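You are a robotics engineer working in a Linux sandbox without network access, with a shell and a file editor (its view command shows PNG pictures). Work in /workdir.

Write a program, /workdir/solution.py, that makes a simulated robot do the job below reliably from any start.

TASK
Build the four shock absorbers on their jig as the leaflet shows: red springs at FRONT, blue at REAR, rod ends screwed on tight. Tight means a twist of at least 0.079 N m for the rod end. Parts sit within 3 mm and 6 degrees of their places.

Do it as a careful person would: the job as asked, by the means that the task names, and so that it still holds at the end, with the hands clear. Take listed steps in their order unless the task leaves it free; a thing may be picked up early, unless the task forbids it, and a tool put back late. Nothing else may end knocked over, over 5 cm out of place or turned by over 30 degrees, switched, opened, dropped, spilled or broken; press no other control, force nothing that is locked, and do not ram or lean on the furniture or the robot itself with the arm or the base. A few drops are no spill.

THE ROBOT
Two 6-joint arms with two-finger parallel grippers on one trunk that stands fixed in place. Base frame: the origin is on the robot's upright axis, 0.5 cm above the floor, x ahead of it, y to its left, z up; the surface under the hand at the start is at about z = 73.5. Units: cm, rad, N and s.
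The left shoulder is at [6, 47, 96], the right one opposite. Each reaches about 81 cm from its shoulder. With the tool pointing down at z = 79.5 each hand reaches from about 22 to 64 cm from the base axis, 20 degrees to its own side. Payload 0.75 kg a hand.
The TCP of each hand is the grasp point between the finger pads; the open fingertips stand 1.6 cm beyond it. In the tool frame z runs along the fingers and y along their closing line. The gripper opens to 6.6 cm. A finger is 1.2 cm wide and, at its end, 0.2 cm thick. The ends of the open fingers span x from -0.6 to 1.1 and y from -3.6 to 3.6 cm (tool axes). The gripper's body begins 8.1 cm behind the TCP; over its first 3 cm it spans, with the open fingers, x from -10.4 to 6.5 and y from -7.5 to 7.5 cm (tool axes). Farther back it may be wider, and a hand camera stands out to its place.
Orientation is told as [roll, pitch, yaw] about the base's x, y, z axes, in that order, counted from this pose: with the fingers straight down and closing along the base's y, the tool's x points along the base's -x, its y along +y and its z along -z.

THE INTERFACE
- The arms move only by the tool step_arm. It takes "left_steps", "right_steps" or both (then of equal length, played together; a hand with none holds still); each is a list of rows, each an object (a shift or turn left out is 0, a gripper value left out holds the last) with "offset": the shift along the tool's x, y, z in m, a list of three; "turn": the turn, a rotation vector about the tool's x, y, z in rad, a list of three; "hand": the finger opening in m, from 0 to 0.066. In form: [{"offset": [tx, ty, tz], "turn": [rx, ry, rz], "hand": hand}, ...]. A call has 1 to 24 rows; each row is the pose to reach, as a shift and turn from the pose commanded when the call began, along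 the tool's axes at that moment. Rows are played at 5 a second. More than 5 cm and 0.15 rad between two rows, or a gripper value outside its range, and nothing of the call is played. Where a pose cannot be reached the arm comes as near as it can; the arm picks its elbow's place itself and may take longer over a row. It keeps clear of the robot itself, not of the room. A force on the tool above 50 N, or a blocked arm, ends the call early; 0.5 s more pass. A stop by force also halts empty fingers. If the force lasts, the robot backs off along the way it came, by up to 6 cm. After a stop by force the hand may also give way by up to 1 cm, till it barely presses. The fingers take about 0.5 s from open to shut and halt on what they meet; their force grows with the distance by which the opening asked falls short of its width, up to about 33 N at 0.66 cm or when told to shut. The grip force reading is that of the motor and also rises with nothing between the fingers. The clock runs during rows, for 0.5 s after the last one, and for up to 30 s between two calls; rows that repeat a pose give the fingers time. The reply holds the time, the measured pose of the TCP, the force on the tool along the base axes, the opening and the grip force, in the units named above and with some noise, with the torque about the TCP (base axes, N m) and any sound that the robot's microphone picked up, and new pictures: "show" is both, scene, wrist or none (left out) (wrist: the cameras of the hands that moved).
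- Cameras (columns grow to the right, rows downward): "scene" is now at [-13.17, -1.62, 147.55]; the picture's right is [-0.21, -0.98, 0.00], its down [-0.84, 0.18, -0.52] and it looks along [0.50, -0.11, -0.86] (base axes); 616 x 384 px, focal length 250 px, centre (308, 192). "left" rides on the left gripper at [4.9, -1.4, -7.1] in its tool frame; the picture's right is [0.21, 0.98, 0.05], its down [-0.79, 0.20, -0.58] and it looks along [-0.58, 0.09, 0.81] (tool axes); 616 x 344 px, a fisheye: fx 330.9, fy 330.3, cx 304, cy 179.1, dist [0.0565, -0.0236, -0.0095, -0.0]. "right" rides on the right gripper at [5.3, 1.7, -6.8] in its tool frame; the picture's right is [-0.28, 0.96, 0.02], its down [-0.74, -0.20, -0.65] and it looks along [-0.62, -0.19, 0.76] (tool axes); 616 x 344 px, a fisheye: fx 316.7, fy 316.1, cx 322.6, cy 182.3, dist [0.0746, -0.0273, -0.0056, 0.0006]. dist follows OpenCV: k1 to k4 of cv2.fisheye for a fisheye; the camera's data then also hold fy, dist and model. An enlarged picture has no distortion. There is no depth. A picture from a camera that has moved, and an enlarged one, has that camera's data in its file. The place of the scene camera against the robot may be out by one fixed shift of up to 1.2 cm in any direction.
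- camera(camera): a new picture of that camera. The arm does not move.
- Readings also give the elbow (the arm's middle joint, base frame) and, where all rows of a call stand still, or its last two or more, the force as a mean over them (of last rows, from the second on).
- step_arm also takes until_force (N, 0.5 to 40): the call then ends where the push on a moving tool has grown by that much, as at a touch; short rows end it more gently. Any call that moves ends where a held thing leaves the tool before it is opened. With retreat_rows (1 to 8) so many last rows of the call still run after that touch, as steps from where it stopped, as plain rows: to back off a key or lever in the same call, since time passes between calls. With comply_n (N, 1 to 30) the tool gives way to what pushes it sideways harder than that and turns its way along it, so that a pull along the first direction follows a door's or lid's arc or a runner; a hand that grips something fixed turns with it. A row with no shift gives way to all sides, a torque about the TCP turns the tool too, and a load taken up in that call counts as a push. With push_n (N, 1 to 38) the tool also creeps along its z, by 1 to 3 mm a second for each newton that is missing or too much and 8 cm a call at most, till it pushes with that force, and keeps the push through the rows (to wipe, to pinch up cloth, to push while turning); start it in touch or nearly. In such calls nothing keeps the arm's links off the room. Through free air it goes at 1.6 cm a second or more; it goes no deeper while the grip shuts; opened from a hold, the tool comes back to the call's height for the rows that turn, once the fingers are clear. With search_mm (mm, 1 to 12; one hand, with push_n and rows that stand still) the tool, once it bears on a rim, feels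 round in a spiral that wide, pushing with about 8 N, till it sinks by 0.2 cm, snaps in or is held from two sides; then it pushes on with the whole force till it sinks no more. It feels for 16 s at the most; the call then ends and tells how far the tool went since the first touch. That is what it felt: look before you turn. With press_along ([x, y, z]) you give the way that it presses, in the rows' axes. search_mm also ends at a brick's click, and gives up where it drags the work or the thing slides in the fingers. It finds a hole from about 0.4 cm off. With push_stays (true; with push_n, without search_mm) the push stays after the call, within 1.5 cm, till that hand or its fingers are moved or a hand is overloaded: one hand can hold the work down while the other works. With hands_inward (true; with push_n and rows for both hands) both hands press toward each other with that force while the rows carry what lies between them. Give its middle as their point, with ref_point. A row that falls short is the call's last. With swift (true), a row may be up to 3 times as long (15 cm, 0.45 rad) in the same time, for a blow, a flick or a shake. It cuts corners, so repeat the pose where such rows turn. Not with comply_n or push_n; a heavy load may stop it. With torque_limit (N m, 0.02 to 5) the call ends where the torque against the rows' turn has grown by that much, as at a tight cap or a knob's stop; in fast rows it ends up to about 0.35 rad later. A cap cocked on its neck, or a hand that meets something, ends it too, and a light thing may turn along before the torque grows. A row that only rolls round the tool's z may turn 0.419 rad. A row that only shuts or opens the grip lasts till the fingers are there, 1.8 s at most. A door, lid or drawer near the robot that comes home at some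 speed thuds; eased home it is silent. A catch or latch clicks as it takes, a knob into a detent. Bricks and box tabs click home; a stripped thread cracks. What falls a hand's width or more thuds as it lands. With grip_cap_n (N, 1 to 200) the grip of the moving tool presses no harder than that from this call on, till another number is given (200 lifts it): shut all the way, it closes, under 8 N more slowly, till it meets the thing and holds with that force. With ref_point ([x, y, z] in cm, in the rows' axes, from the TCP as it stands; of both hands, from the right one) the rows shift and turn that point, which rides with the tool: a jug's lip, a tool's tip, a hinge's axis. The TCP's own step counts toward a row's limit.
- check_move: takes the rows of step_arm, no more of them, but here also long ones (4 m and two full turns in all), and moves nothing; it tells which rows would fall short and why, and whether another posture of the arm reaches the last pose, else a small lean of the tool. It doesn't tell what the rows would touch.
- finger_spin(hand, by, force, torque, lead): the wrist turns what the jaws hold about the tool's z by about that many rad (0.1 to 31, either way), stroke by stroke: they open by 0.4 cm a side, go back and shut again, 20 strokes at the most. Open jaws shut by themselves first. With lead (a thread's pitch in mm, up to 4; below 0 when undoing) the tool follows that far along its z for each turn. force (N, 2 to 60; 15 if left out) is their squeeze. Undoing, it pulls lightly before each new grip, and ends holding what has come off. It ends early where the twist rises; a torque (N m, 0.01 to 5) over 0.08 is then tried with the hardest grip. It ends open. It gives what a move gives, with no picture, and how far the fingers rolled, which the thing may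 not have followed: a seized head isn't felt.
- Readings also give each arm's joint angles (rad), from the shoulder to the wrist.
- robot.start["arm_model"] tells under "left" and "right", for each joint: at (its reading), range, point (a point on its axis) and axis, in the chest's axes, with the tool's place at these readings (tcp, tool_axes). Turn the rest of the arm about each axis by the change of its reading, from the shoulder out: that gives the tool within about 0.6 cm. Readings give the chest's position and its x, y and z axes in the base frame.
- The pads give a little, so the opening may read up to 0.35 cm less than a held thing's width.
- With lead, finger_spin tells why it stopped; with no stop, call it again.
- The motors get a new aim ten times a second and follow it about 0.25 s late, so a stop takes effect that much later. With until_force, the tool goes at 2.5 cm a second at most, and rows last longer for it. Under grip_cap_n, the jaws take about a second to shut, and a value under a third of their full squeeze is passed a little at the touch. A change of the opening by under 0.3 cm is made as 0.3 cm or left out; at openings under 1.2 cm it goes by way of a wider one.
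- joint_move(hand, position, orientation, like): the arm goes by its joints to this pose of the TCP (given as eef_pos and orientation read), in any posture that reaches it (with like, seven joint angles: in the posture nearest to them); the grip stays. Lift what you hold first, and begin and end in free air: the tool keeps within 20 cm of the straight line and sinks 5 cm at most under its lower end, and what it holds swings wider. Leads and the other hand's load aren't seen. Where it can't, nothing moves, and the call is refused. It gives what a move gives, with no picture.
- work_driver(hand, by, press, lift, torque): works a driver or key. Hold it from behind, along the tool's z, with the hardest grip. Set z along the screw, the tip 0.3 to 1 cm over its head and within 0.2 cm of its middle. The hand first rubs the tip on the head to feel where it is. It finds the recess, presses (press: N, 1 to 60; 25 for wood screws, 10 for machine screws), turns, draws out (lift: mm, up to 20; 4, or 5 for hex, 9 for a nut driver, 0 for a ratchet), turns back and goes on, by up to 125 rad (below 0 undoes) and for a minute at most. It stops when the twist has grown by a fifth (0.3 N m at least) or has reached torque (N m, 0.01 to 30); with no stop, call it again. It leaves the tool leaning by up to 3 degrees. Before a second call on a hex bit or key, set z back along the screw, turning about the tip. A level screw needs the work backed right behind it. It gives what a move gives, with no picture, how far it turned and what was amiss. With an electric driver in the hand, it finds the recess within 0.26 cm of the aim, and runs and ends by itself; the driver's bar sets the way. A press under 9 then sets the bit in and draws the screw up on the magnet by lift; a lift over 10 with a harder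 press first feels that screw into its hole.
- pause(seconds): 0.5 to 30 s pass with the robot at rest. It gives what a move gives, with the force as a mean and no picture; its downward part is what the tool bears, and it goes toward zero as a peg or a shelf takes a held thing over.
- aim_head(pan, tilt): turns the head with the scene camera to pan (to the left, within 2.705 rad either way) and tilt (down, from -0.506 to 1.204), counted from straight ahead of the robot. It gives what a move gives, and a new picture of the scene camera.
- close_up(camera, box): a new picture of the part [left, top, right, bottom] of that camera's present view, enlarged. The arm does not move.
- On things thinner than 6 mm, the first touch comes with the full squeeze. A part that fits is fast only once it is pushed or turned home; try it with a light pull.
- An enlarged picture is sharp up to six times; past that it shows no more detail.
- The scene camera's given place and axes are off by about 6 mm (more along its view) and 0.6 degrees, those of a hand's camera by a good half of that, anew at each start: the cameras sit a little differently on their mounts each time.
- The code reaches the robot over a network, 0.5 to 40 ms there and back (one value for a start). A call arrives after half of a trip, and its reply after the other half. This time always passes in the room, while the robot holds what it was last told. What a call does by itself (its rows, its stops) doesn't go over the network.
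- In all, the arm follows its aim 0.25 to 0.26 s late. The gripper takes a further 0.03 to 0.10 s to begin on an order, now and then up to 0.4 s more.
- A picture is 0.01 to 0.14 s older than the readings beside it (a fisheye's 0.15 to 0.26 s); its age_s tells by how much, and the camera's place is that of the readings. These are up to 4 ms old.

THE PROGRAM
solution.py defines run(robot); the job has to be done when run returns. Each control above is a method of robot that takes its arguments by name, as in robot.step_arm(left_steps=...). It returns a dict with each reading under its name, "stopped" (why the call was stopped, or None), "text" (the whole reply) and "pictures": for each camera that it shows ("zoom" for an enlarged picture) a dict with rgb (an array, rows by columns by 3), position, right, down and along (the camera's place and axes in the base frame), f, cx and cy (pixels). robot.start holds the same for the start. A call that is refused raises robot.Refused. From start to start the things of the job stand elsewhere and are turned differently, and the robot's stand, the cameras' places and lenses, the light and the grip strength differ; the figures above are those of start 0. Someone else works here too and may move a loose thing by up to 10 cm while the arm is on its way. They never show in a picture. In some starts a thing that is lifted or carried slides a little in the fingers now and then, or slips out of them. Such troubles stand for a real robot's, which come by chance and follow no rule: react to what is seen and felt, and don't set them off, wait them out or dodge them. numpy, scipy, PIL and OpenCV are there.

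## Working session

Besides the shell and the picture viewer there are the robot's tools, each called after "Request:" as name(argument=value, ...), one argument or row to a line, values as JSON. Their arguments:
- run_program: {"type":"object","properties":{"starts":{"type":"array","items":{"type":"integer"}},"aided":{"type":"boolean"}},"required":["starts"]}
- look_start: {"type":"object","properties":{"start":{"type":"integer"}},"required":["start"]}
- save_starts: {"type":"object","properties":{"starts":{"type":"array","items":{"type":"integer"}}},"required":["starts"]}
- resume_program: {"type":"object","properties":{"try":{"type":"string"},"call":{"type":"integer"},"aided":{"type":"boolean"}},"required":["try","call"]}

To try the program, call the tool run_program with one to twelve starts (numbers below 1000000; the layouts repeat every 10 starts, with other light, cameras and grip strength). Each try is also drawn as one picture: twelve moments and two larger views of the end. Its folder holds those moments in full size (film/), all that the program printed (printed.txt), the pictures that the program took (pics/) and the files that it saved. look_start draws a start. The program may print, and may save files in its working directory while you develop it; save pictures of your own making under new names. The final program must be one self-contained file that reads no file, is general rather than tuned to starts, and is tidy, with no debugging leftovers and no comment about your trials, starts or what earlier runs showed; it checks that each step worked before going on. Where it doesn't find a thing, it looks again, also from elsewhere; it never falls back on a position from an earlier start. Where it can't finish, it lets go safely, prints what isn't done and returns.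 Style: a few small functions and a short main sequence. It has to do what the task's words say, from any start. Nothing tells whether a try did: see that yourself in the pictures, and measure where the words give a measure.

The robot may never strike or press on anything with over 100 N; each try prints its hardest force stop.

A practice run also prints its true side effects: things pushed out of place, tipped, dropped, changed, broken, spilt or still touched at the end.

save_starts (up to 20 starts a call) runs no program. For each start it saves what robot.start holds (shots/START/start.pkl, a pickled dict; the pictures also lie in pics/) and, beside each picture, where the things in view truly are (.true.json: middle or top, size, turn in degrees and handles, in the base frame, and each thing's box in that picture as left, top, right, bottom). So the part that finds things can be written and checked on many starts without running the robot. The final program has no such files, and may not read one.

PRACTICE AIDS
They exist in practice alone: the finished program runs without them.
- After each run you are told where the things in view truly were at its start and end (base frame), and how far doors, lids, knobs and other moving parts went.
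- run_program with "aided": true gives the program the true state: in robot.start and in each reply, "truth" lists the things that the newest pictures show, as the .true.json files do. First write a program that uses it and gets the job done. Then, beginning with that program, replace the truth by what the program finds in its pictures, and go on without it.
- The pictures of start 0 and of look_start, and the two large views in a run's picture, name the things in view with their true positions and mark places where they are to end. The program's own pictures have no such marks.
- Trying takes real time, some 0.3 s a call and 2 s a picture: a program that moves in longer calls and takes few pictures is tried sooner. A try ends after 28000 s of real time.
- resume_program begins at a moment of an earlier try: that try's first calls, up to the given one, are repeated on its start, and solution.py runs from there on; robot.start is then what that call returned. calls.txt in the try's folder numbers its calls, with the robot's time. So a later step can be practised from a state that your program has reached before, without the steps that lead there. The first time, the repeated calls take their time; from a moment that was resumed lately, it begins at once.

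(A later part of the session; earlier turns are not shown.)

```bash
cd /workdir; cat src/78*
```

```text
# ---------------------------------------------------------------- fitting parts

# Heights above the jig's plate: where each part's foot comes to sit, and where it has to be steered in.
ROD_TIP = 10.7
SEAT_HEIGHTS = {DAMPER: 0.1, COLLAR: 2.3, RED_SPRING: 3.2, BLUE_SPRING: 3.2, CUP: 8.7, ROD_END: 9.85}
MOUTH_HEIGHTS = {DAMPER: SOCKET_HEIGHT, COLLAR: 7.1, RED_SPRING: 7.1, BLUE_SPRING: 7.1, CUP: ROD_TIP, ROD_END: ROD_TIP}
# How far a part may be left to slide down the damper by itself.
SLIDES = dict.fromkeys(COUNTS, (0,)) | {COLLAR: (0.6, 3.2), RED_SPRING: (0, 1.5), BLUE_SPRING: (0, 1.5)}
FIRST_TURN, ROD_PINCH = 1.3, 9.8
# A damper may jump when its collar is let go. So the other hand pinches its rod, or else the fingers point
# straight down and the gripper's body, which begins this far behind the TCP, covers the rod.
PALM = 8.1


def seat_of(bench, shape, socket, height=None):
    place = SOCKET_PLACES[socket] + (SEAT_HEIGHTS[shape] if height is None else height) * UP
    return Thing(shape, bench.jig.pose @ pose(place * bench.scale, rot_z(np.pi / 2)), bench.scale)


def way_down(seat, tool, slide=0):
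    """The tool poses from above the socket to the one at the seat, and on till the hand is clear."""
    top = (SOCKET_HEIGHT if seat.shape is DAMPER else ROD_TIP) + 1.5
    rises = (np.array([top, MOUTH_HEIGHTS[seat.shape]]) - SEAT_HEIGHTS[seat.shape]) * seat.scale
    tools = [raised(tool, rise) for rise in (*rises, slide)]
    if seat.shape is ROD_END:
        tools += [moved(tool, turn=-share * FIRST_TURN * UP, about=seat.middle) for share in (0.33, 0.67, 1)]
    return [*tools, backed(tools[-1], 4)]


def rod_of(bench, socket):
    return Thing(ROD, bench.stacks[socket][0].pose, bench.scale)


def rod_pinches(bench, arm, socket):
    """Costs and postures with which the hand can pinch the rod of the damper in the socket, the best first."""
    rod = rod_of(bench, socket)
    room = bench.room(arm, opening(rod), bench.things(bench.stacks[socket]))
    tools = [hand_at(rod, *angles, ROD_PINCH) for angles in grid(np.arange(48) * np.pi / 24, [-0.75, 0.6, 0.8, 1, 1.2])]
    return cheaper_than(1, [(strain(arm, room, [backed(tool, 6), tool]) / 3, arm.inverse(tool)) for tool in tools])


def covers_rod(bench, tool):
    return tilt(tool) > np.pi - 0.25 and backed(tool, PALM)[2, 3] < bench.jig.point(ROD_TIP)[2] + 3.4


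def plan_steadying(bench, arm, tool, pinches):
    """The cost of letting go of a collar in that pose, and the posture of the other hand if it is to pinch the rod."""
    covering = 1.2 + 0.5 * abs(tool[:, 1] @ bench.jig.pose[:, 1]) + 4 * norm(tool[:2, 2])
    best = covering if covers_rod(bench, tool) else 8, None
    postures = [arm.inverse(frame) for frame in (tool, backed(tool, 4))]
    room = bench.room(bench.other(arm), 2, [ROBOT_DECK, *(arm.body(q, 4) for q in postures if q is not None)])
    for cost, posture in pinches:
        if 2 * cost + 0.1 < best[0]:
            best = least([best, (2 * cost + 1.5 * penalty(room(posture, 0.2)), posture)])
    return best


def fit_cost(bench, arm, seat, socket):
    """A function that tells the cost of fitting a part with the tool in a pose at the seat, and the best slide."""
    room = bench.room(arm, opening(seat), bench.things())
    pinches = rod_pinches(bench, bench.other(arm), socket) if seat.shape is COLLAR else []

    def cost_of(tool):
        best = np.inf, 0
        for slide in SLIDES[seat.shape]:
            cost = strain(arm, room, way_down(seat, tool, slide)) + 0.2 * slide
            if seat.shape is COLLAR and cost < best[0]:
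                cost += plan_steadying(bench, arm, raised(tool, slide), pinches)[0]
            best = least([best, (cost, slide)])
        return best
    return cost_of


def seat_wishes(bench, shape, socket):
    """By arm and height, the cost of fitting a part to the socket in each grasp."""
    seat, wishes = seat_of(bench, shape, socket), {}
    for arm, height in itertools.product(bench.arms, PINCHES[shape]):
        cost_of, costs = fit_cost(bench, arm, seat, socket), hand_costs(seat)
        costs += np.inf if shape is ROD_END and height < 1 else 0.4 * (height > 5)
        for i, j in np.argwhere(costs < np.inf):
            costs[i, j] += cost_of(hand_at(seat, AZIMUTHS[i], LEANS[j], height))[0]
        wishes[arm, height] = np.minimum(costs, np.roll(costs, 12, 0)) if shape is DAMPER else costs.min(0)
    return wishes


def plan_fit(bench, arm, socket):
    """The cost, the seat and the slide for fitting the held part, at a turn that has good ones on both sides."""
    seat = seat_of(bench, arm.load.shape, socket)
    cost_of = fit_cost(bench, arm, seat, socket)
    seats = [seat.at(spun(seat.pose, turn)) for turn in ((0, np.pi) if seat.shape is DAMPER else AZIMUTHS)]
    costs, slides = np.transpose([cost_of(carrying(arm, seat.pose)) for seat in seats])
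    costs += sum(0.01 * np.roll(np.minimum(costs, WORST), step) for step in range(-4, 5))
    return least(zip(costs, seats, slides))


def sight_stack(bench, view, stack, point, shift, hand):
    """How the stack seems moved in a view, from about that shift on, and how well it shows."""
    landmark = stack[-1] if len(stack) > 2 else (stack or [bench.jig])[0]
    around = [thing.shifted(shift) for thing in stack if thing is not landmark]
    seen, share = view.seek(landmark.shifted(shift), 0.6, hand + around, sigma=[0.2] * 3 + [0.002] * 3, centre=point)
    change = seen.pose @ inv(landmark.pose)
    if len(stack) == 3:  # a spring has play round the damper
        damper = stack[0].at(change @ stack[0].pose)
        seen, _ = view.find(damper, 0.15, [*hand, seen], sigma=[0.05, 0.05, 0.01] + [0.002] * 3, centre=point)
        change = seen.pose @ inv(stack[0].pose)
    return change, share


def find_miss(bench, arm, socket, height, guess):
    """How far the held part's foot is from the socket's axis at that height, and how many hand cameras see both."""
    check_grip(arm)
    shape, stack, other = arm.load.shape, bench.stacks[socket], bench.other(arm)
    point, mouth = (seat_of(bench, shape, socket, level).point(0) for level in (height, MOUTH_HEIGHTS[shape]))
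    miss, weights, seen = arm.held.point(0) - guess, np.eye(3) / 0.3 ** 2, 0
    for camera in (other, arm):
        error, top = arm.held.point(0) - miss - point, arm.held.point(min(shape.height, 3))
        radius = max(norm(top - mouth - error) / 2 + 1.2, 3.6 if stack else 5)
        view = camera.look((mouth + error + top) / 2 - error * (camera is other), radius)
        if camera is other:
            held, share, fingers = watch_load(view, arm, -error, [other.fingers, *stack])
            miss = arm.held.point(0) - guess
        else:
            held, share, fingers = *find_held(view, arm.held, 0.3, [arm.fingers], share < CLEARLY), arm.fingers
        change, shown = sight_stack(bench, view, stack, point, error * (camera is arm), [held, fingers, camera.fingers])
        print("   ", camera.side[0], held.point(0) - apply(change, point), round(share, 2), round(shown, 2), np.degrees(held.pose[:2, 2]).round(), end="")  # dev
        if min(share, shown) > FAIRLY:
            ray = unit(point - camera.camera[:3, 3])
            across = unit(np.cross(ray, UP))
            axes = np.array([across / 0.01, np.cross(ray, across) / (0.06 if camera is arm else 0.02), ray / 0.12])
            weight = min(share, shown) ** 2 * axes.T @ axes
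            weights, seen = weights + weight, seen + 1
            miss = miss + np.linalg.solve(weights, weight @ (held.point(0) - apply(change, point) - miss))
            if camera is arm:
                arm.hold(held)
    print("  =>", miss, "err", arm.held.point(0) - miss - point, SPY.n)  # dev
    return miss, seen


def follow_in_reach(arm, tools):
    """Plays the poses of a path in contact that the arm can reach, unless these are too few."""
    posture, path = arm.posture, []
    for tool in tools:
        if (reached := arm.inverse(tool, posture)) is not None:
            posture, path = reached, [*path, tool]
    arm.follow(path if len(path) > len(tools) / 2 else tools, free=False)


def wiggle(arm, tool, radius, twist=0.0, about=None):
    """Rubs the hand round in a spiral that closes in on the pose."""
    spiral = [moved(tool, share * radius * rot_z(15 * share)[:, 0], twist * np.sin(9 * share) * UP, about)
              for share in np.linspace(1, 0.05, 19)]
    follow_in_reach(arm, [*spiral, tool])


def steer_in(bench, arm, socket, mouth):
    """Lowers the held part onto its mouth, lifting and aiming again until it goes in. Returns the mouth's pose."""
    shape, drift = arm.load.shape, np.zeros(3)
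    height, depth = MOUTH_HEIGHTS[shape], 0.35 if shape is ROD_END else 0.65
    aimed, blind = False, 0
    for count in range(20):
        if aimed:
            goal = carrying(arm, moved(mouth, -drift - (depth + 0.2) * UP))
            arm.slide(goal, 0.25, free=False)
            lag = (arm.held.pose - mouth)[:3, 3]
            print("  peck", lag)  # dev
            if lag[2] > -0.6 * depth:
                drift[:2] += 0.5 * np.clip(lag[:2], -0.15, 0.15)
                wiggle(arm, goal, 0.25, 0.1 * (shape is DAMPER), mouth[:3, 3])
                print("  wiggle", (arm.held.pose - mouth)[:3, 3])  # dev
        else:
            arm.settle(carrying(arm, raised(mouth, 0.3)), 0.1, 3)
            if shape is DAMPER and count % 6 > 3:
                sight_eye(arm, bench.other(arm))
        miss, cameras = find_miss(bench, arm, socket, height, mouth[:3, 3])
        shift, beside = (arm.held.pose - mouth)[:3, 3] - miss, norm(miss[:2]) > 0.28 * cameras
        if miss[2] < -0.6 * depth and not beside and cameras > (height == ROD_TIP and count < 10):
            return moved(mouth, shift * (1, 1, aimed))
        aimed, blind = not aimed and norm(miss[:2]) < 0.15 and cameras > 0, 0 if cameras else blind + 1
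        if blind > 2:
            raise Setback(f"the {shape.name} does not show over its place")
        if miss[2] > 0 or beside:
            mouth = moved(mouth, shift)
    raise Setback(f"the {shape.name} does not go in")


def bring(bench, arm, socket, seat):
    """Brings the held part over the socket and steers it in, with the other hand's camera watching from the side."""
    shape, other, path = seat.shape, bench.other(arm), way_down(seat, carrying(arm, seat.pose))
    mouth, top = (path[1] @ arm.load.pose)[:3, 3], SOCKET_HEIGHT if shape is DAMPER else ROD_TIP
    bench.go(arm, raised(path[0], 1))
    side = path[0][:3, 1] * np.sign(path[0][:3, 1] @ (other.shoulder - mouth))
    postures = [arm.inverse(tool, arm.posture) for tool in (*path[1:3], backed(path[2], 4))]
    postures = [q for q in postures if q is not None] + [arm.posture]
    bench.watch(other, mouth, (heading(side), 0.3 if shape is DAMPER else 0.15, 22), postures)
    inspect_load(arm)
    if shape is DAMPER:
        sight_eye(arm, other)
    tip = raised(seat.pose, (top - SEAT_HEIGHTS[shape]) * bench.scale)
    for _ in range(3):
        arm.slide(carrying(arm, raised(tip, 1.5)))
        miss, _ = find_miss(bench, arm, socket, top, tip[:3, 3])
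        tip = pose(arm.held.point(0) - miss, tip[:3, :3])
        if norm(miss - 1.5 * UP) < 0.7:
            break
    if MOUTH_HEIGHTS[shape] < top:
        arm.slide(carrying(arm, raised(tip, 0.3)))
    return steer_in(bench, arm, socket, raised(tip, (MOUTH_HEIGHTS[shape] - top) * bench.scale))


def sight_seat(bench, camera, socket):
    """The last part that was let go over the socket, wherever it is on the socket's axis, and how well it shows."""
    hands, (*stack, seat) = [arm.fingers for arm in bench.arms], bench.stacks[socket]
    free = ROD_TIP - SEAT_HEIGHTS[seat.shape]
    view = camera.look(seat.point(free / 2), 3 + 0.4 * free)
    shift = view.offset([seat, *(stack[-2:] or [bench.jig])], 1.5, hands)
    change, _ = sight_stack(bench, view, stack, seat.point(0), shift, [seat.shifted(shift), *hands])
    others, part = hands + [thing.at(change @ thing.pose) for thing in stack], seat.at(change @ seat.pose)
    tilts = grid(span(0.4, 0.2), span(0.4, 0.2), [0]) / seat.shape.height
    turns = np.outer(AZIMUTHS[:12], UP) if seat.shape is ROD_END else tilts
    shifts = grid(span(0.2, 0.1), span(0.2, 0.1), np.arange(-0.2, min(free, 6), 0.1))
    guesses = best_first(view.best_shift(part.at(moved(part.pose, turn=turn)), shifts, 3, others) for turn in turns)
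    fits = [view.fit(guess, others, 6, [0.1] * 3 + [0.02, 0.02, 0.1]) for guess, _ in guesses[:4]]
    fits = [(guess, share - 0.1) for guess, share in fits]
    fits.append(view.find(part, 0.5, others, sigma=[0.1] * 3 + [0.02] * 3))
    found, share = best_first(fits)[0]
    rec("seat", view=pack(view), thing=pt(part), found=pt(found), share=share, cam=camera.side, others=[pt(t) for t in others])  # dev
    ray = found.middle - view.camera[:3, 3]
    found = found.shifted(ray * (ray[:2] @ (part.middle - found.middle)[:2]) / (ray[:2] @ ray[:2]))
    found = found.at(inv(change) @ found.pose)
    print("seat", part.shape.name, socket, found.middle - seat.middle, round(share, 2), round(fits[-1][1], 2), SPY.n)  # dev
    return found, share


def seated(seat, found, share, rise=0.0):
    miss = found.middle - seat.middle
    return share > FAIRLY and norm(miss[:2]) < 0.5 and -0.3 < miss[2] < rise + 0.2


def check_seat(bench, camera, socket, rise=0.0):
    seat = bench.stacks[socket][-1]
    if not seated(seat, *sight_seat(bench, camera, socket), rise):
        raise Setback(f"the {seat.shape.name} does not show in its seat")


def turn_about(arm, tool, axis, end, step):
    """Swings the hand round a vertical axis, to an angle counted clockwise from the tool pose."""
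    start = -rotvec(arm.tool @ inv(tool))[2]
    angles = np.linspace(start, end, int(abs(end - start) / step) + 2)[1:]
    follow_in_reach(arm, [moved(tool, turn=-angle * UP, about=axis) for angle in angles])


def steady(bench, arm, socket, tool, tip):
    """Keeps the damper, whose tip is at that height, from jumping. Returns whether the other hand does so."""
    other, rod = bench.other(arm), rod_of(bench, socket)
    cost, posture = plan_steadying(bench, arm, arm.tool, rod_pinches(bench, other, socket))
    print("steady", round(cost, 2), posture)  # dev
    if posture is not None:
        other.open(opening(rod))
        found = come_up(bench, other, rod, other.forward(posture), [arm.fingers])
        other.grip(0, grip_cap_n=12)
        print("  pinch", found.middle - rod.middle, other.width, SPY.n)  # dev
    elif covers_rod(bench, tool):
        arm.grip(0, grip_cap_n=2)
        with contextlib.suppress(Setback):  # the move ends if the fingers slip from the collar onto the damper
            arm.slide(raised(tool, tip - backed(tool, PALM)[2, 3] - 0.2), 0.25, free=False)
        print("  cover", backed(arm.tool, PALM)[2, 3] - tip, (arm.tool - tool)[:3, 3], SPY.n)  # dev
    return posture is not None


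def fit(bench, arm, socket, seat, slide):
    """Lowers the held part into its place, or starts it on the thread, and lets go of it."""
    shape, other = seat.shape, bench.other(arm)
    try:
        mouth = bring(bench, arm, socket, seat)
        goal = carrying(arm, raised(mouth, (SEAT_HEIGHTS[shape] - MOUTH_HEIGHTS[shape]) * bench.scale + slide))
        arm.load = None
    finally:
        if arm.load is None:
            bench.stacks[socket].append(seat.at(spun(seat.pose, -FIRST_TURN * (shape is ROD_END))))
    if shape is ROD_END:
        bench.park(other)
        turn_about(arm, goal, mouth[:3, 3], FIRST_TURN, 0.12)
    else:
        arm.slide(raised(goal, -0.2), 0.5, free=False)
        print("  down", slide, (arm.tool - goal)[:3, 3])  # dev
        if (arm.tool - goal)[2, 3] > 0.2:
            wiggle(arm, raised(goal, -0.2), 0.2)
            print("  down wiggle", (arm.tool - goal)[:3, 3])  # dev
    tip = mouth[2, 3] + (ROD_TIP - MOUTH_HEIGHTS[shape]) * bench.scale
    steadied = shape is COLLAR and steady(bench, arm, socket, goal, tip)
    leave(arm, seat, 10 if shape is COLLAR and covers_rod(bench, goal) else 4)
    if steadied:
        leave(other, rod_of(bench, socket), 6)
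    check_seat(bench, arm if steadied or shape is ROD_END else other, socket, THREAD_LENGTH * (shape is ROD_END))


# ---------------------------------------------------------------- screwing

PITCH, THREAD_LENGTH, STROKE = 0.07, 0.4, np.pi / 2
# The fingers squeeze so gently that the rod end forces them open at about three times the twist asked for.
SCREWING_SQUEEZE = 14
TIGHT = 0.079  # N m


def plan_strokes(bench, part):
    """The arm and its pose from which the rod end is most easily given a quarter turn."""
    options = []
    for arm in bench.arms:
        room = bench.room(arm, opening(part), bench.things([part]))
        for azimuth, lean in grid(AZIMUTHS, np.arange(-0.9, 1.3, 0.3)):
            tools = [hand_at(part, azimuth - angle, lean, PINCHES[ROD_END][0]) for angle in np.linspace(0, STROKE, 5)]
            cost = strain(arm, room, [backed(tools[0], 6), *tools, backed(tools[-1], 3)])
            cost += sum(norm(tool - tools[0]) < 0.7 for tool in bench.tried_grasps)
            options.append((cost + 0.2 * abs(lean - 0.1) + 0.5 * abs(wrap(azimuth, STROKE)), arm, tools[0]))
    cost, arm, tool = least(options)
    if cost == np.inf:
        raise Setback("no hand has room to turn the rod end")
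    return arm, tool


def stroke(arm, tool, axis, steps, limit):
    """Gives the gripped rod end a quarter turn. Returns early, with True, if it twists back harder than the limit."""
    width = arm.width
    for angle in np.linspace(0, STROKE, steps + 1)[1:]:
        try:
            turn_about(arm, tool, axis, angle, 0.3)
        except Setback:
            if arm.width > width - 0.2:  # else the fingers have only slipped from the narrow sides to the faces
                raise
        if arm.twist > limit and arm.width > width - 0.05:
            return True
    return width < 0.8 and arm.width > width + 0.25


def tighten(bench, socket):
    """Screws the rod end down until its twist is felt or forces the fingers open."""
    cup, part = bench.stacks[socket][-2:]
    arm, start = plan_strokes(bench, part)
    bench.tried_grasps.append(start)
    bench.park(bench.other(arm))
    arm.open(opening(part))
    change = come_up(bench, arm, cup, raised(start, THREAD_LENGTH), [part]).pose @ inv(cup.pose)
    start, axis = change @ start, apply(change, part.middle)
    turn_about(arm, raised(start, THREAD_LENGTH), axis, STROKE, 0.3)
    free_twists, slips = [arm.twist], 0
    for count in range(36):
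        tool = raised(start, max(THREAD_LENGTH - PITCH * count / 4, 0) - 0.05)
        turn_about(arm, tool, axis, 0, 0.38)
        if norm((arm.tool - tool)[:3, 3]) > 0.2 and arm.inverse(tool, arm.posture) is not None:
            print("[%s]" % (arm.tool - tool)[:3, 3], end="")  # dev
            arm.settle(tool, 0.2, 3)
        arm.grip(0, grip_cap_n=SCREWING_SQUEEZE + 5 * slips)
        width = arm.width
        if width < SHUT:
            raise Setback("the rod end is not on its rod")
        tool = raised(tool, min((arm.tool - tool)[2, 3], 0))  # a rising stroke would draw the damper from its socket
        tight = stroke(arm, tool, axis, 8 if slips else 1, np.median(free_twists) + 2.3 * TIGHT)
        print("(%.2f %.2f %.2f)" % (width, arm.width, arm.twist), end=" ")  # dev
        if tight:
            print("tight", count, SPY.n)  # dev
            leave(arm, part)
            check_seat(bench, arm, socket)
            return bench.tight.append(part)
        slips = slips + 1 if abs(arm.width - width) > 0.05 else 0
        free_twists += [] if slips else [arm.twist]
        arm.grip(opening(part))
    raise Setback("the rod end does not get tight")
```

```bash
cd /workdir; cat src/70* src/80*
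```

```text
# ---------------------------------------------------------------- choosing grasps
# A grasp pinches a part on its axis. It is an azimuth, a lean and a height in the part's frame.

LEANS = span(3.0, 0.15)
FINE_OFFSETS = grid([0, np.pi / 24], [0, 0.05, -0.05])
GRASP_AXES = np.stack([leaning(*angles) for angles in grid(AZIMUTHS, LEANS)], 1)
# For each kind of part: its width, how far the fingertips reach past the pinch, and the heights to pinch it at.
WIDTHS = {DAMPER: 2.0, ROD: 0.4, COLLAR: 2.86, RED_SPRING: 2.6, BLUE_SPRING: 2.6, CUP: 2.8, ROD_END: 1.35,
          LYING_ROD_END: 2.4}
BITES = {DAMPER: 0.5, ROD: 0.7, COLLAR: 0.3, RED_SPRING: 0.7, BLUE_SPRING: 0.7, CUP: 0.35, ROD_END: 0.35,
         LYING_ROD_END: 0.35}
PINCHES = {DAMPER: (5.9, 3.25), COLLAR: (0.45,), RED_SPRING: (3.4, 0.9, 5.3), BLUE_SPRING: (3.4, 0.9, 5.3),
           CUP: (0.55,), ROD_END: (1.85, 0.4), LYING_ROD_END: (0.45,)}
PINCH = (0.35, 0, 1.1)  # between the fingertips, in the tool frame
WORST = 3.0


def opening(part):
    return WIDTHS[part.shape] * part.scale + (0.9 if part.shape in (ROD_END, LYING_ROD_END) else 1.3)


def backed(tool, distance):
    return tool @ pose(-distance * UP)


def spun(frame, angle):
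    return frame @ pose(rotation=rot_z(angle))


def hand_at(part, azimuth, lean, height):
    """The tool pose of a grasp."""
    axes = part.pose[:3, :3] @ leaning(azimuth, lean)
    return pose(part.point(height) - axes @ (0.35 - 0.3 * axes[2, 0], 0, 1.6 - BITES[part.shape]), axes)


def carrying(arm, frame):
    """The tool pose that brings the held part to the pose."""
    return frame @ inv(arm.load.pose)


def least(options):
    """The option that begins with the least cost."""
    return min(options, key=lambda option: option[0])


def cheaper_than(limit, options):
    return sorted((option for option in options if option[0] < limit), key=lambda option: option[0])


def penalty(margin):
    return max(1 / margin - 1, 0.0) if margin > 0.1 else np.inf


def strain(arm, room, tools):
    """How hard a path is at its worst: 0 unless near a joint's limit, a straight joint or an obstacle."""
    q, worst = None, 0.0
    for tool in tools:
        before, q = q, arm.inverse(tool, q)
        if q is None or worst == np.inf or before is not None and before[4] * q[4] < 0:
            return np.inf
        angles, whirl = q - arm.offsets, 0 if before is None else abs(q[3] - before[3])
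        margins = (np.min(np.minimum(angles - arm.low, arm.high - angles) / LEEWAY) - 0.25,
                   min(abs(q[4]), abs(angles[4])) / 0.2 - 0.25, 2.4 - 2 * whirl, room(q))
        worst = max(worst, sum(map(penalty, margins)) + 1.5 * max(0.75 - q[2], 0))
    return worst


def approach(tool):
    return [backed(tool, 6), tool, backed(tool, 3), raised(tool, 3)]


def hand_costs(part):
    """The cost of each azimuth and lean: the fingers should close about level, and lean slightly."""
    up = np.einsum("i,ijk->jk", part.pose[2, :3], GRASP_AXES).reshape(len(AZIMUTHS), len(LEANS), 3)
    costs = 0.6 * np.abs(np.arctan2(-up[..., 0], -up[..., 2]) - 0.4) + 3 * np.abs(up[..., 1])
    return np.where((up[..., 2] < 0.2) & (np.abs(up[..., 1]) < 0.3), costs, np.inf)


def slant(shape, height):
    """The cost of each azimuth: a rod end is taken by its faces, by its narrow sides or by its two ends."""
    if shape is LYING_ROD_END:
        return np.tile([0, 1, *[np.inf] * 9, 1], 2)[:, None]
    if shape is not ROD_END or height < 1:
        return 0.0
    return np.tile([0, 0.5, 2, np.inf, np.inf, np.inf, 1, np.inf, np.inf, np.inf, 2, 0.5], 2)[:, None]


def plan_pick(arm, room, part, height, wishes, limit, offsets=((0, 0),)):
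    """The cost and the grasp for taking a part, if any is cheaper than the limit. Offsets refine the angles."""
    costs, best = hand_costs(part) + wishes + slant(part.shape, height), (np.inf, None)
    for i, j in zip(*np.unravel_index(np.argsort(costs, None), costs.shape)):
        if costs[i, j] + 0.05 > min(best[0], limit) or norm(part.middle - arm.shoulder) > sum(arm.links) + 1:
            break
        for turn, lean in offsets:
            grasp = AZIMUTHS[i] + turn, LEANS[j] + lean, height
            best = least([best, (costs[i, j] + strain(arm, room, approach(hand_at(part, *grasp))), grasp)])
    return best


def letdowns(bench, part):
    """The cost of each azimuth and lean for being like a grasp that has failed at this place."""
    failed = [(inv(part.pose) @ tool)[:3, :3] for tool in bench.tried_grasps if norm(tool[:3, 3] - part.middle) < 4]
    return sum(np.einsum("ijk,ik->j", GRASP_AXES, axes).reshape(len(AZIMUTHS), -1) > 2.85 for axes in failed)


def plan_fetch(bench, parts, wishes, things=None):
    """The cost, the arm, the part and the grasp of the best pick. Wishes are costs by arm and height."""
    best = np.inf, None, None, None
    for ((arm, height), wish), part in itertools.product(wishes.items(), parts):
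        room = bench.room(arm, opening(part), [thing for thing in things or bench.things() if thing is not part])
        awkward = norm(part.middle - arm.shoulder) > 70 or tilt(part.pose) > 0.5
        cost, grasp = plan_pick(arm, room, part, height, wish + letdowns(bench, part), best[0],
                                FINE_OFFSETS[:6 if awkward else 1])
        best = least([best, (cost, arm, part, grasp)])
    return best


# ---------------------------------------------------------------- the job

def overview(bench):
    """Looks over the table with the arms out of the way."""
    for arm in bench.arms:
        bench.park(arm)
    survey(bench, bench.head.panorama(WORK_AREA))


def look_around(bench, shape):
    """Looks for a missing part with the hand cameras, which see behind what hides it from the head."""
    found, last_seen = [], [part.point(0) for part in bench.doubted if part.shape is shape][-2:]
    for place in *last_seen, bench.jig.middle + (9, 0, 0), *grid([60, 43, 26], [0, -20, 20, -45, 38], [bench.table]):
        arm = min(bench.arms, key=lambda arm: norm(arm.shoulder - place))
        with contextlib.suppress(Setback):
            bench.park(bench.other(arm))
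            bench.watch(arm, place, (heading(arm.shoulder - place), 0.9, 36), [bench.other(arm).posture])
            colours = Colours(arm.look(place, 17))
            for rests in USUAL_RESTS, FALLEN_RESTS:
                found += search(bench, colours, shape, rests[shape])
            print("around", place, [(p.middle, round(dict(found)[p], 2)) for p in distinct(found, bench.parts(), 0)[:2]], SPY.n)  # dev
        if distinct(found, bench.parts(), LEAST_SCORES[shape] + 0.15):
            break
    adopt(bench, shape, found)


def set_up(robot):
    """Finds the jig and calibrates the arms on it, with the head turned another way at each try."""
    arms = [Arm(robot, side) for side in ("left", "right")]
    for pan in (-0.1, -0.35, 0.15):
        try:
            for arm in arms:
                arm.jump(parked(arm))
            head = Head(robot, pan)
            return Bench(arms, head, calibrate(arms, head, find_jig(head.panorama(WORK_AREA))))
        except Setback as setback:
            print(f"Setback: {setback}")
    return None


def handy(bench, shape):
    """Wishes for a grasp that only has to let the part be put down, best upright, or be passed on."""
    def wish(height):
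        if shape is DAMPER:
            return np.abs(LEANS - 0.8) if height > 5 else 6.0 * (LEANS < 1)
        if shape is ROD_END and height < 1:
            return np.where(np.abs(LEANS) > 1.4, 3.0, 8.0)
        return 3.0 * (np.abs(LEANS - 0.05) > 0.9 + 0.05 * height)
    return {(arm, height): wish(height) for arm in bench.arms for height in PINCHES[shape]}


def free_rod_end(bench, parts):
    """Takes a rod end that has no room beside it by its two ends and lays it on a free spot."""
    for part, turn in itertools.product(parts, (0, np.pi)):
        lying = part.seen_as(LYING_ROD_END, inv(spun(ON_ITS_FACE, turn)))
        _, arm, _, grasp = plan_fetch(bench, [lying], handy(bench, lying.shape), bench.things([part, bench.clutter]))
        if arm and tilt(lying.pose) <= np.pi / 2:
            bench.loose.remove(part)
            pick(bench, arm, lying, grasp)
            return set_aside(bench, arm)


def plan_take(bench, shape, wishes):
    """The arm, the loose part of this shape and the grasp that best meet the wishes."""
    for part in bench.loose_parts(shape):
        if shape is ROD_END and part not in bench.examined:
            examine(bench, part)
    cost, *plan = plan_fetch(bench, bench.loose_parts(shape), wishes)
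    if cost == np.inf:  # what seems to lie next to a part may be its shadow
        cost, *plan = plan_fetch(bench, bench.loose_parts(shape), wishes, bench.things([bench.clutter]))
    print("fetch", shape.name, round(cost, 2))  # dev
    return plan


def fetch(bench, shape, wishes):
    """Picks up the part that best meets the wishes and returns the arm. A damper's eye is hidden until then."""
    if shape is DAMPER:
        wishes = {key: wish.mean(0) for key, wish in wishes.items()}
    arm, part, grasp = plan_take(bench, shape, wishes)
    if arm is None and shape is ROD_END:
        free_rod_end(bench, bench.loose_parts(shape))
        arm, part, grasp = plan_take(bench, shape, wishes)
    if arm is None:
        bench.doubted += bench.loose_parts(shape)
        raise Setback(f"no {shape.name} can be picked up")
    pick(bench, arm, part, grasp)
    if shape is DAMPER:
        read_eye(bench, arm)
    return arm


def bring_forward(bench):
    """Moves the parts that the standing shock absorbers would put out of reach to free spots before the jig."""
    built = [seat_of(bench, shape, socket) for shape in (DAMPER, RED_SPRING, ROD_END) for socket in range(4)]
    for part in [part for part in bench.loose if part.shape is not DAMPER]:
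        wishes, fixed = handy(bench, part.shape), bench.things(bench.parts())
        later, unbuilt = (plan_fetch(bench, [part], wishes, things)[0] for things in (fixed + built, fixed))
        if later > unbuilt + 1.5:
            part = examine(bench, part) if part.shape is ROD_END and part not in bench.examined else part
            cost, arm, _, grasp = plan_fetch(bench, [part] if part in bench.loose else [], wishes)
            print("forward", part.shape.name, part.middle, np.array([later, unbuilt, cost]))  # dev
            if cost + 1.5 < later:
                pick(bench, arm, part, grasp)
                frame = plan_station(bench, arm, wishes)[1]
                set_aside(bench, arm) if frame is None else put_down(bench, arm, frame)


def pass_on(bench, arm, wishes, onward, enough):
    """Stands the held part on the table, hands it over or lays it down, so that it can be grasped better."""
    cost, frame = (np.inf, None) if arm.load.shape is DAMPER else plan_station(bench, arm, wishes)
    if cost > enough + WORST:
        direct, tool, grasp = plan_hand_over(bench, arm, onward)
        print("  hand over", round(direct, 2))  # dev
        if arm.load.shape is ROD_END:
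            lying, place = plan_station(bench, arm, onward, FLAT)
            print("  lay", round(lying, 2), "stand", round(cost, 2))  # dev
            cost, frame = least([(cost, frame), (lying, place)])
        if direct < min(cost, enough + 3 * WORST):
            return hand_over(bench, arm, tool, grasp)
    if frame is None:
        raise Setback(f"the {arm.load.shape.name} cannot be passed on")
    return put_down(bench, arm, frame)


def get_ready(bench, shape, socket, regrasp):
    """Gets a part into a hand in such a way that it can be fitted. Returns the arm and the plan."""
    wishes = seat_wishes(bench, shape, socket)
    enough = min(wish.min() for wish in wishes.values()) + 1
    onward = {key: np.minimum(wishes[key], enough + 1 + detour) for key, detour in handy(bench, shape).items()}
    for passes in range(6):
        arm = next((arm for arm in bench.arms if arm.load), None) or fetch(bench, shape, onward)
        cost, *plan = plan_fit(bench, arm, socket)
        print("  plan", arm.side, socket, round(cost, 2), round(enough, 2))  # dev
        if cost < enough + WORST * (shape is not DAMPER) + passes and (passes or not regrasp):
            return arm, plan
        pass_on(bench, arm, wishes, onward, enough)
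    raise Setback(f"no hand gets hold of the {shape.name} so that it can be fitted")


def withdraw(bench, arm):
    """Takes the hand away from what it was working on."""
    arm.rest()
    if arm.width < SHUT:
        arm.load = None
    if arm.load:
        rise = max(headroom(bench, arm.held), bench.table + 3.5 - arm.held.balls[:, 2].min())
        return arm.slide(raised(arm.tool, rise), free=False) if rise > 0.8 else None
    if arm.squeezing:
        arm.grip(arm.width + 1)
    room = bench.room_now(arm)
    for back, rise in ((4, 0), (3, 2), (0, 4), (2, 0), (0, 2)) if room(arm.posture, 1) < 1 else ():
        goal = raised(backed(arm.tool, back), rise)
        posture = arm.inverse(goal, arm.posture)
        if posture is not None and room(posture) > room(arm.posture):
            return arm.slide(goal, free=False)


def sight_top(bench, socket):
    """The top part of a stack and how well it shows, from a second place if it is not seated as seen from the first."""
    seat = bench.stacks[socket][-1]
    arms = sorted((arm for arm in bench.arms if not arm.load), key=lambda arm: norm(arm.shoulder - seat.middle))
    sights = []
    for arm, turn in zip(arms * 2, (0.7, 0.3)):
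        bench.park(bench.other(arm))
        bench.watch(arm, seat.middle, (np.pi - turn * arm.outward, 0.3, 20), [bench.other(arm).posture])
        sights.append(sight_seat(bench, arm, socket))
        if seated(seat, *sights[-1], THREAD_LENGTH * (seat.shape is ROD_END)):
            return seat, sights[-1][1]
    return max(sights, key=lambda sight: sight[1], default=(seat, 0))


def review(bench, socket):
    """Strikes the parts off a stack that are not in their seats. Returns whether one is stuck above its seat."""
    for seat in bench.stacks[socket][::-1]:
        found, share = sight_top(bench, socket)
        if found is seat:
            break
        bench.stacks[socket].pop()
        if share > FAIRLY + 0.1:
            bench.loose.append(found)
            bench.examined.append(found)
            return True
    bench.disturbed.discard(socket)
    return False


def has(bench, shape, socket):
    return any(part.shape is shape for part in bench.stacks[socket])


def find_parts(bench, shape, socket):
    """Finds out anew where the parts are. One that is nowhere else may be on this damper."""
    overview(bench)
    if not bench.loose_parts(shape) and bench.sought_in_vain.count(shape) < 3:
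        look_around(bench, shape)
    if not bench.loose_parts(shape):
        bench.sought_in_vain.append(shape)
        bench.doubted.clear()
        bench.stacks[socket].append(seat_of(bench, shape, socket))
        review(bench, socket)


def put_on(bench, shape, socket, attempt, search_anew):
    """One attempt at a step. After some failed ones, a part that is still in a hand is grasped afresh."""
    for arm in bench.arms:
        if arm.load and (arm.load.shape is not shape or attempt == 3 and shape is not DAMPER):
            set_aside(bench, arm)
    holding = any(arm.load for arm in bench.arms)
    if search_anew and not holding and not has(bench, shape, socket):
        find_parts(bench, shape, socket)
    if not has(bench, shape, socket):
        if shape is DAMPER and not holding and attempt < 3:
            bring_forward(bench)
        arm, plan = get_ready(bench, shape, socket, holding and attempt % 3 == 2)
        mark(bench, f"ready {shape.name} {socket}")  # dev
        bench.disturbed.add(socket)
        fit(bench, arm, socket, *plan)
    if shape is ROD_END:
        mark(bench, f"screw {socket}")  # dev
        bench.disturbed.add(socket)
        tighten(bench, socket)
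    bench.disturbed.discard(socket)


# The leaflet's steps. Sockets count from the FRONT end; the inner ones come first, while there is most room.
STEPS = [*itertools.product((DAMPER, COLLAR), (1, 2, 0, 3)), (RED_SPRING, 1), (RED_SPRING, 0), (BLUE_SPRING, 2),
         (BLUE_SPRING, 3), *itertools.product((CUP, ROD_END), (1, 2, 0, 3))]


def next_part(bench, socket):
    """What the shock absorber needs next, or None when it is finished."""
    done = [part.shape for part in bench.stacks[socket] if part.shape is not ROD_END or part in bench.tight]
    return next((shape for shape, place in STEPS if place == socket and shape not in done), None)


def persist(bench, shape, socket):
    """Tries a step until it is done or an earlier one turns out to be undone. Returns False on giving up."""
    for attempt in range(7):
        try:
            mark(bench, f"{shape.name} {socket} try {attempt}")  # dev
            for arm in bench.arms if attempt else ():
                withdraw(bench, arm)
            stuck = socket in bench.disturbed and review(bench, socket)
            search_anew = not stuck and (attempt or socket == 1 or bench.missing(shape))
            if next_part(bench, socket) is shape:
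                put_on(bench, shape, socket, attempt, search_anew)
            return True
        except Setback as setback:
            print(f"Setback: {setback}")
            print(traceback.format_exc())  # dev
    return False


def clear_hands(bench):
    """Puts down what a hand still holds and takes both arms away."""
    for arm in bench.arms * 2:
        try:
            withdraw(bench, arm)
            if arm.load:
                set_aside(bench, arm)
            bench.park(arm)
        except Setback as setback:
            print(f"Setback: {setback}")


def run(robot):
    bench = set_up(robot)
    if bench is None:
        print("Not done: nothing is built, as the jig was not found.")
        return
    REC.clear()  # dev
    failed = []
    for _ in range(2 * len(STEPS)):
        due = [step for step in STEPS if next_part(bench, step[1]) is step[0] and failed.count(step) < 2]
        if due and not persist(bench, *due[0]):
            failed.append(due[0])
            clear_hands(bench)
    clear_hands(bench)
    for socket in range(len(SOCKET_PLACES)):
        if next_part(bench, socket):
            print(f"Not done: shock absorber {socket + 1} from the front, from its {next_part(bench, socket).name} on.")
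```

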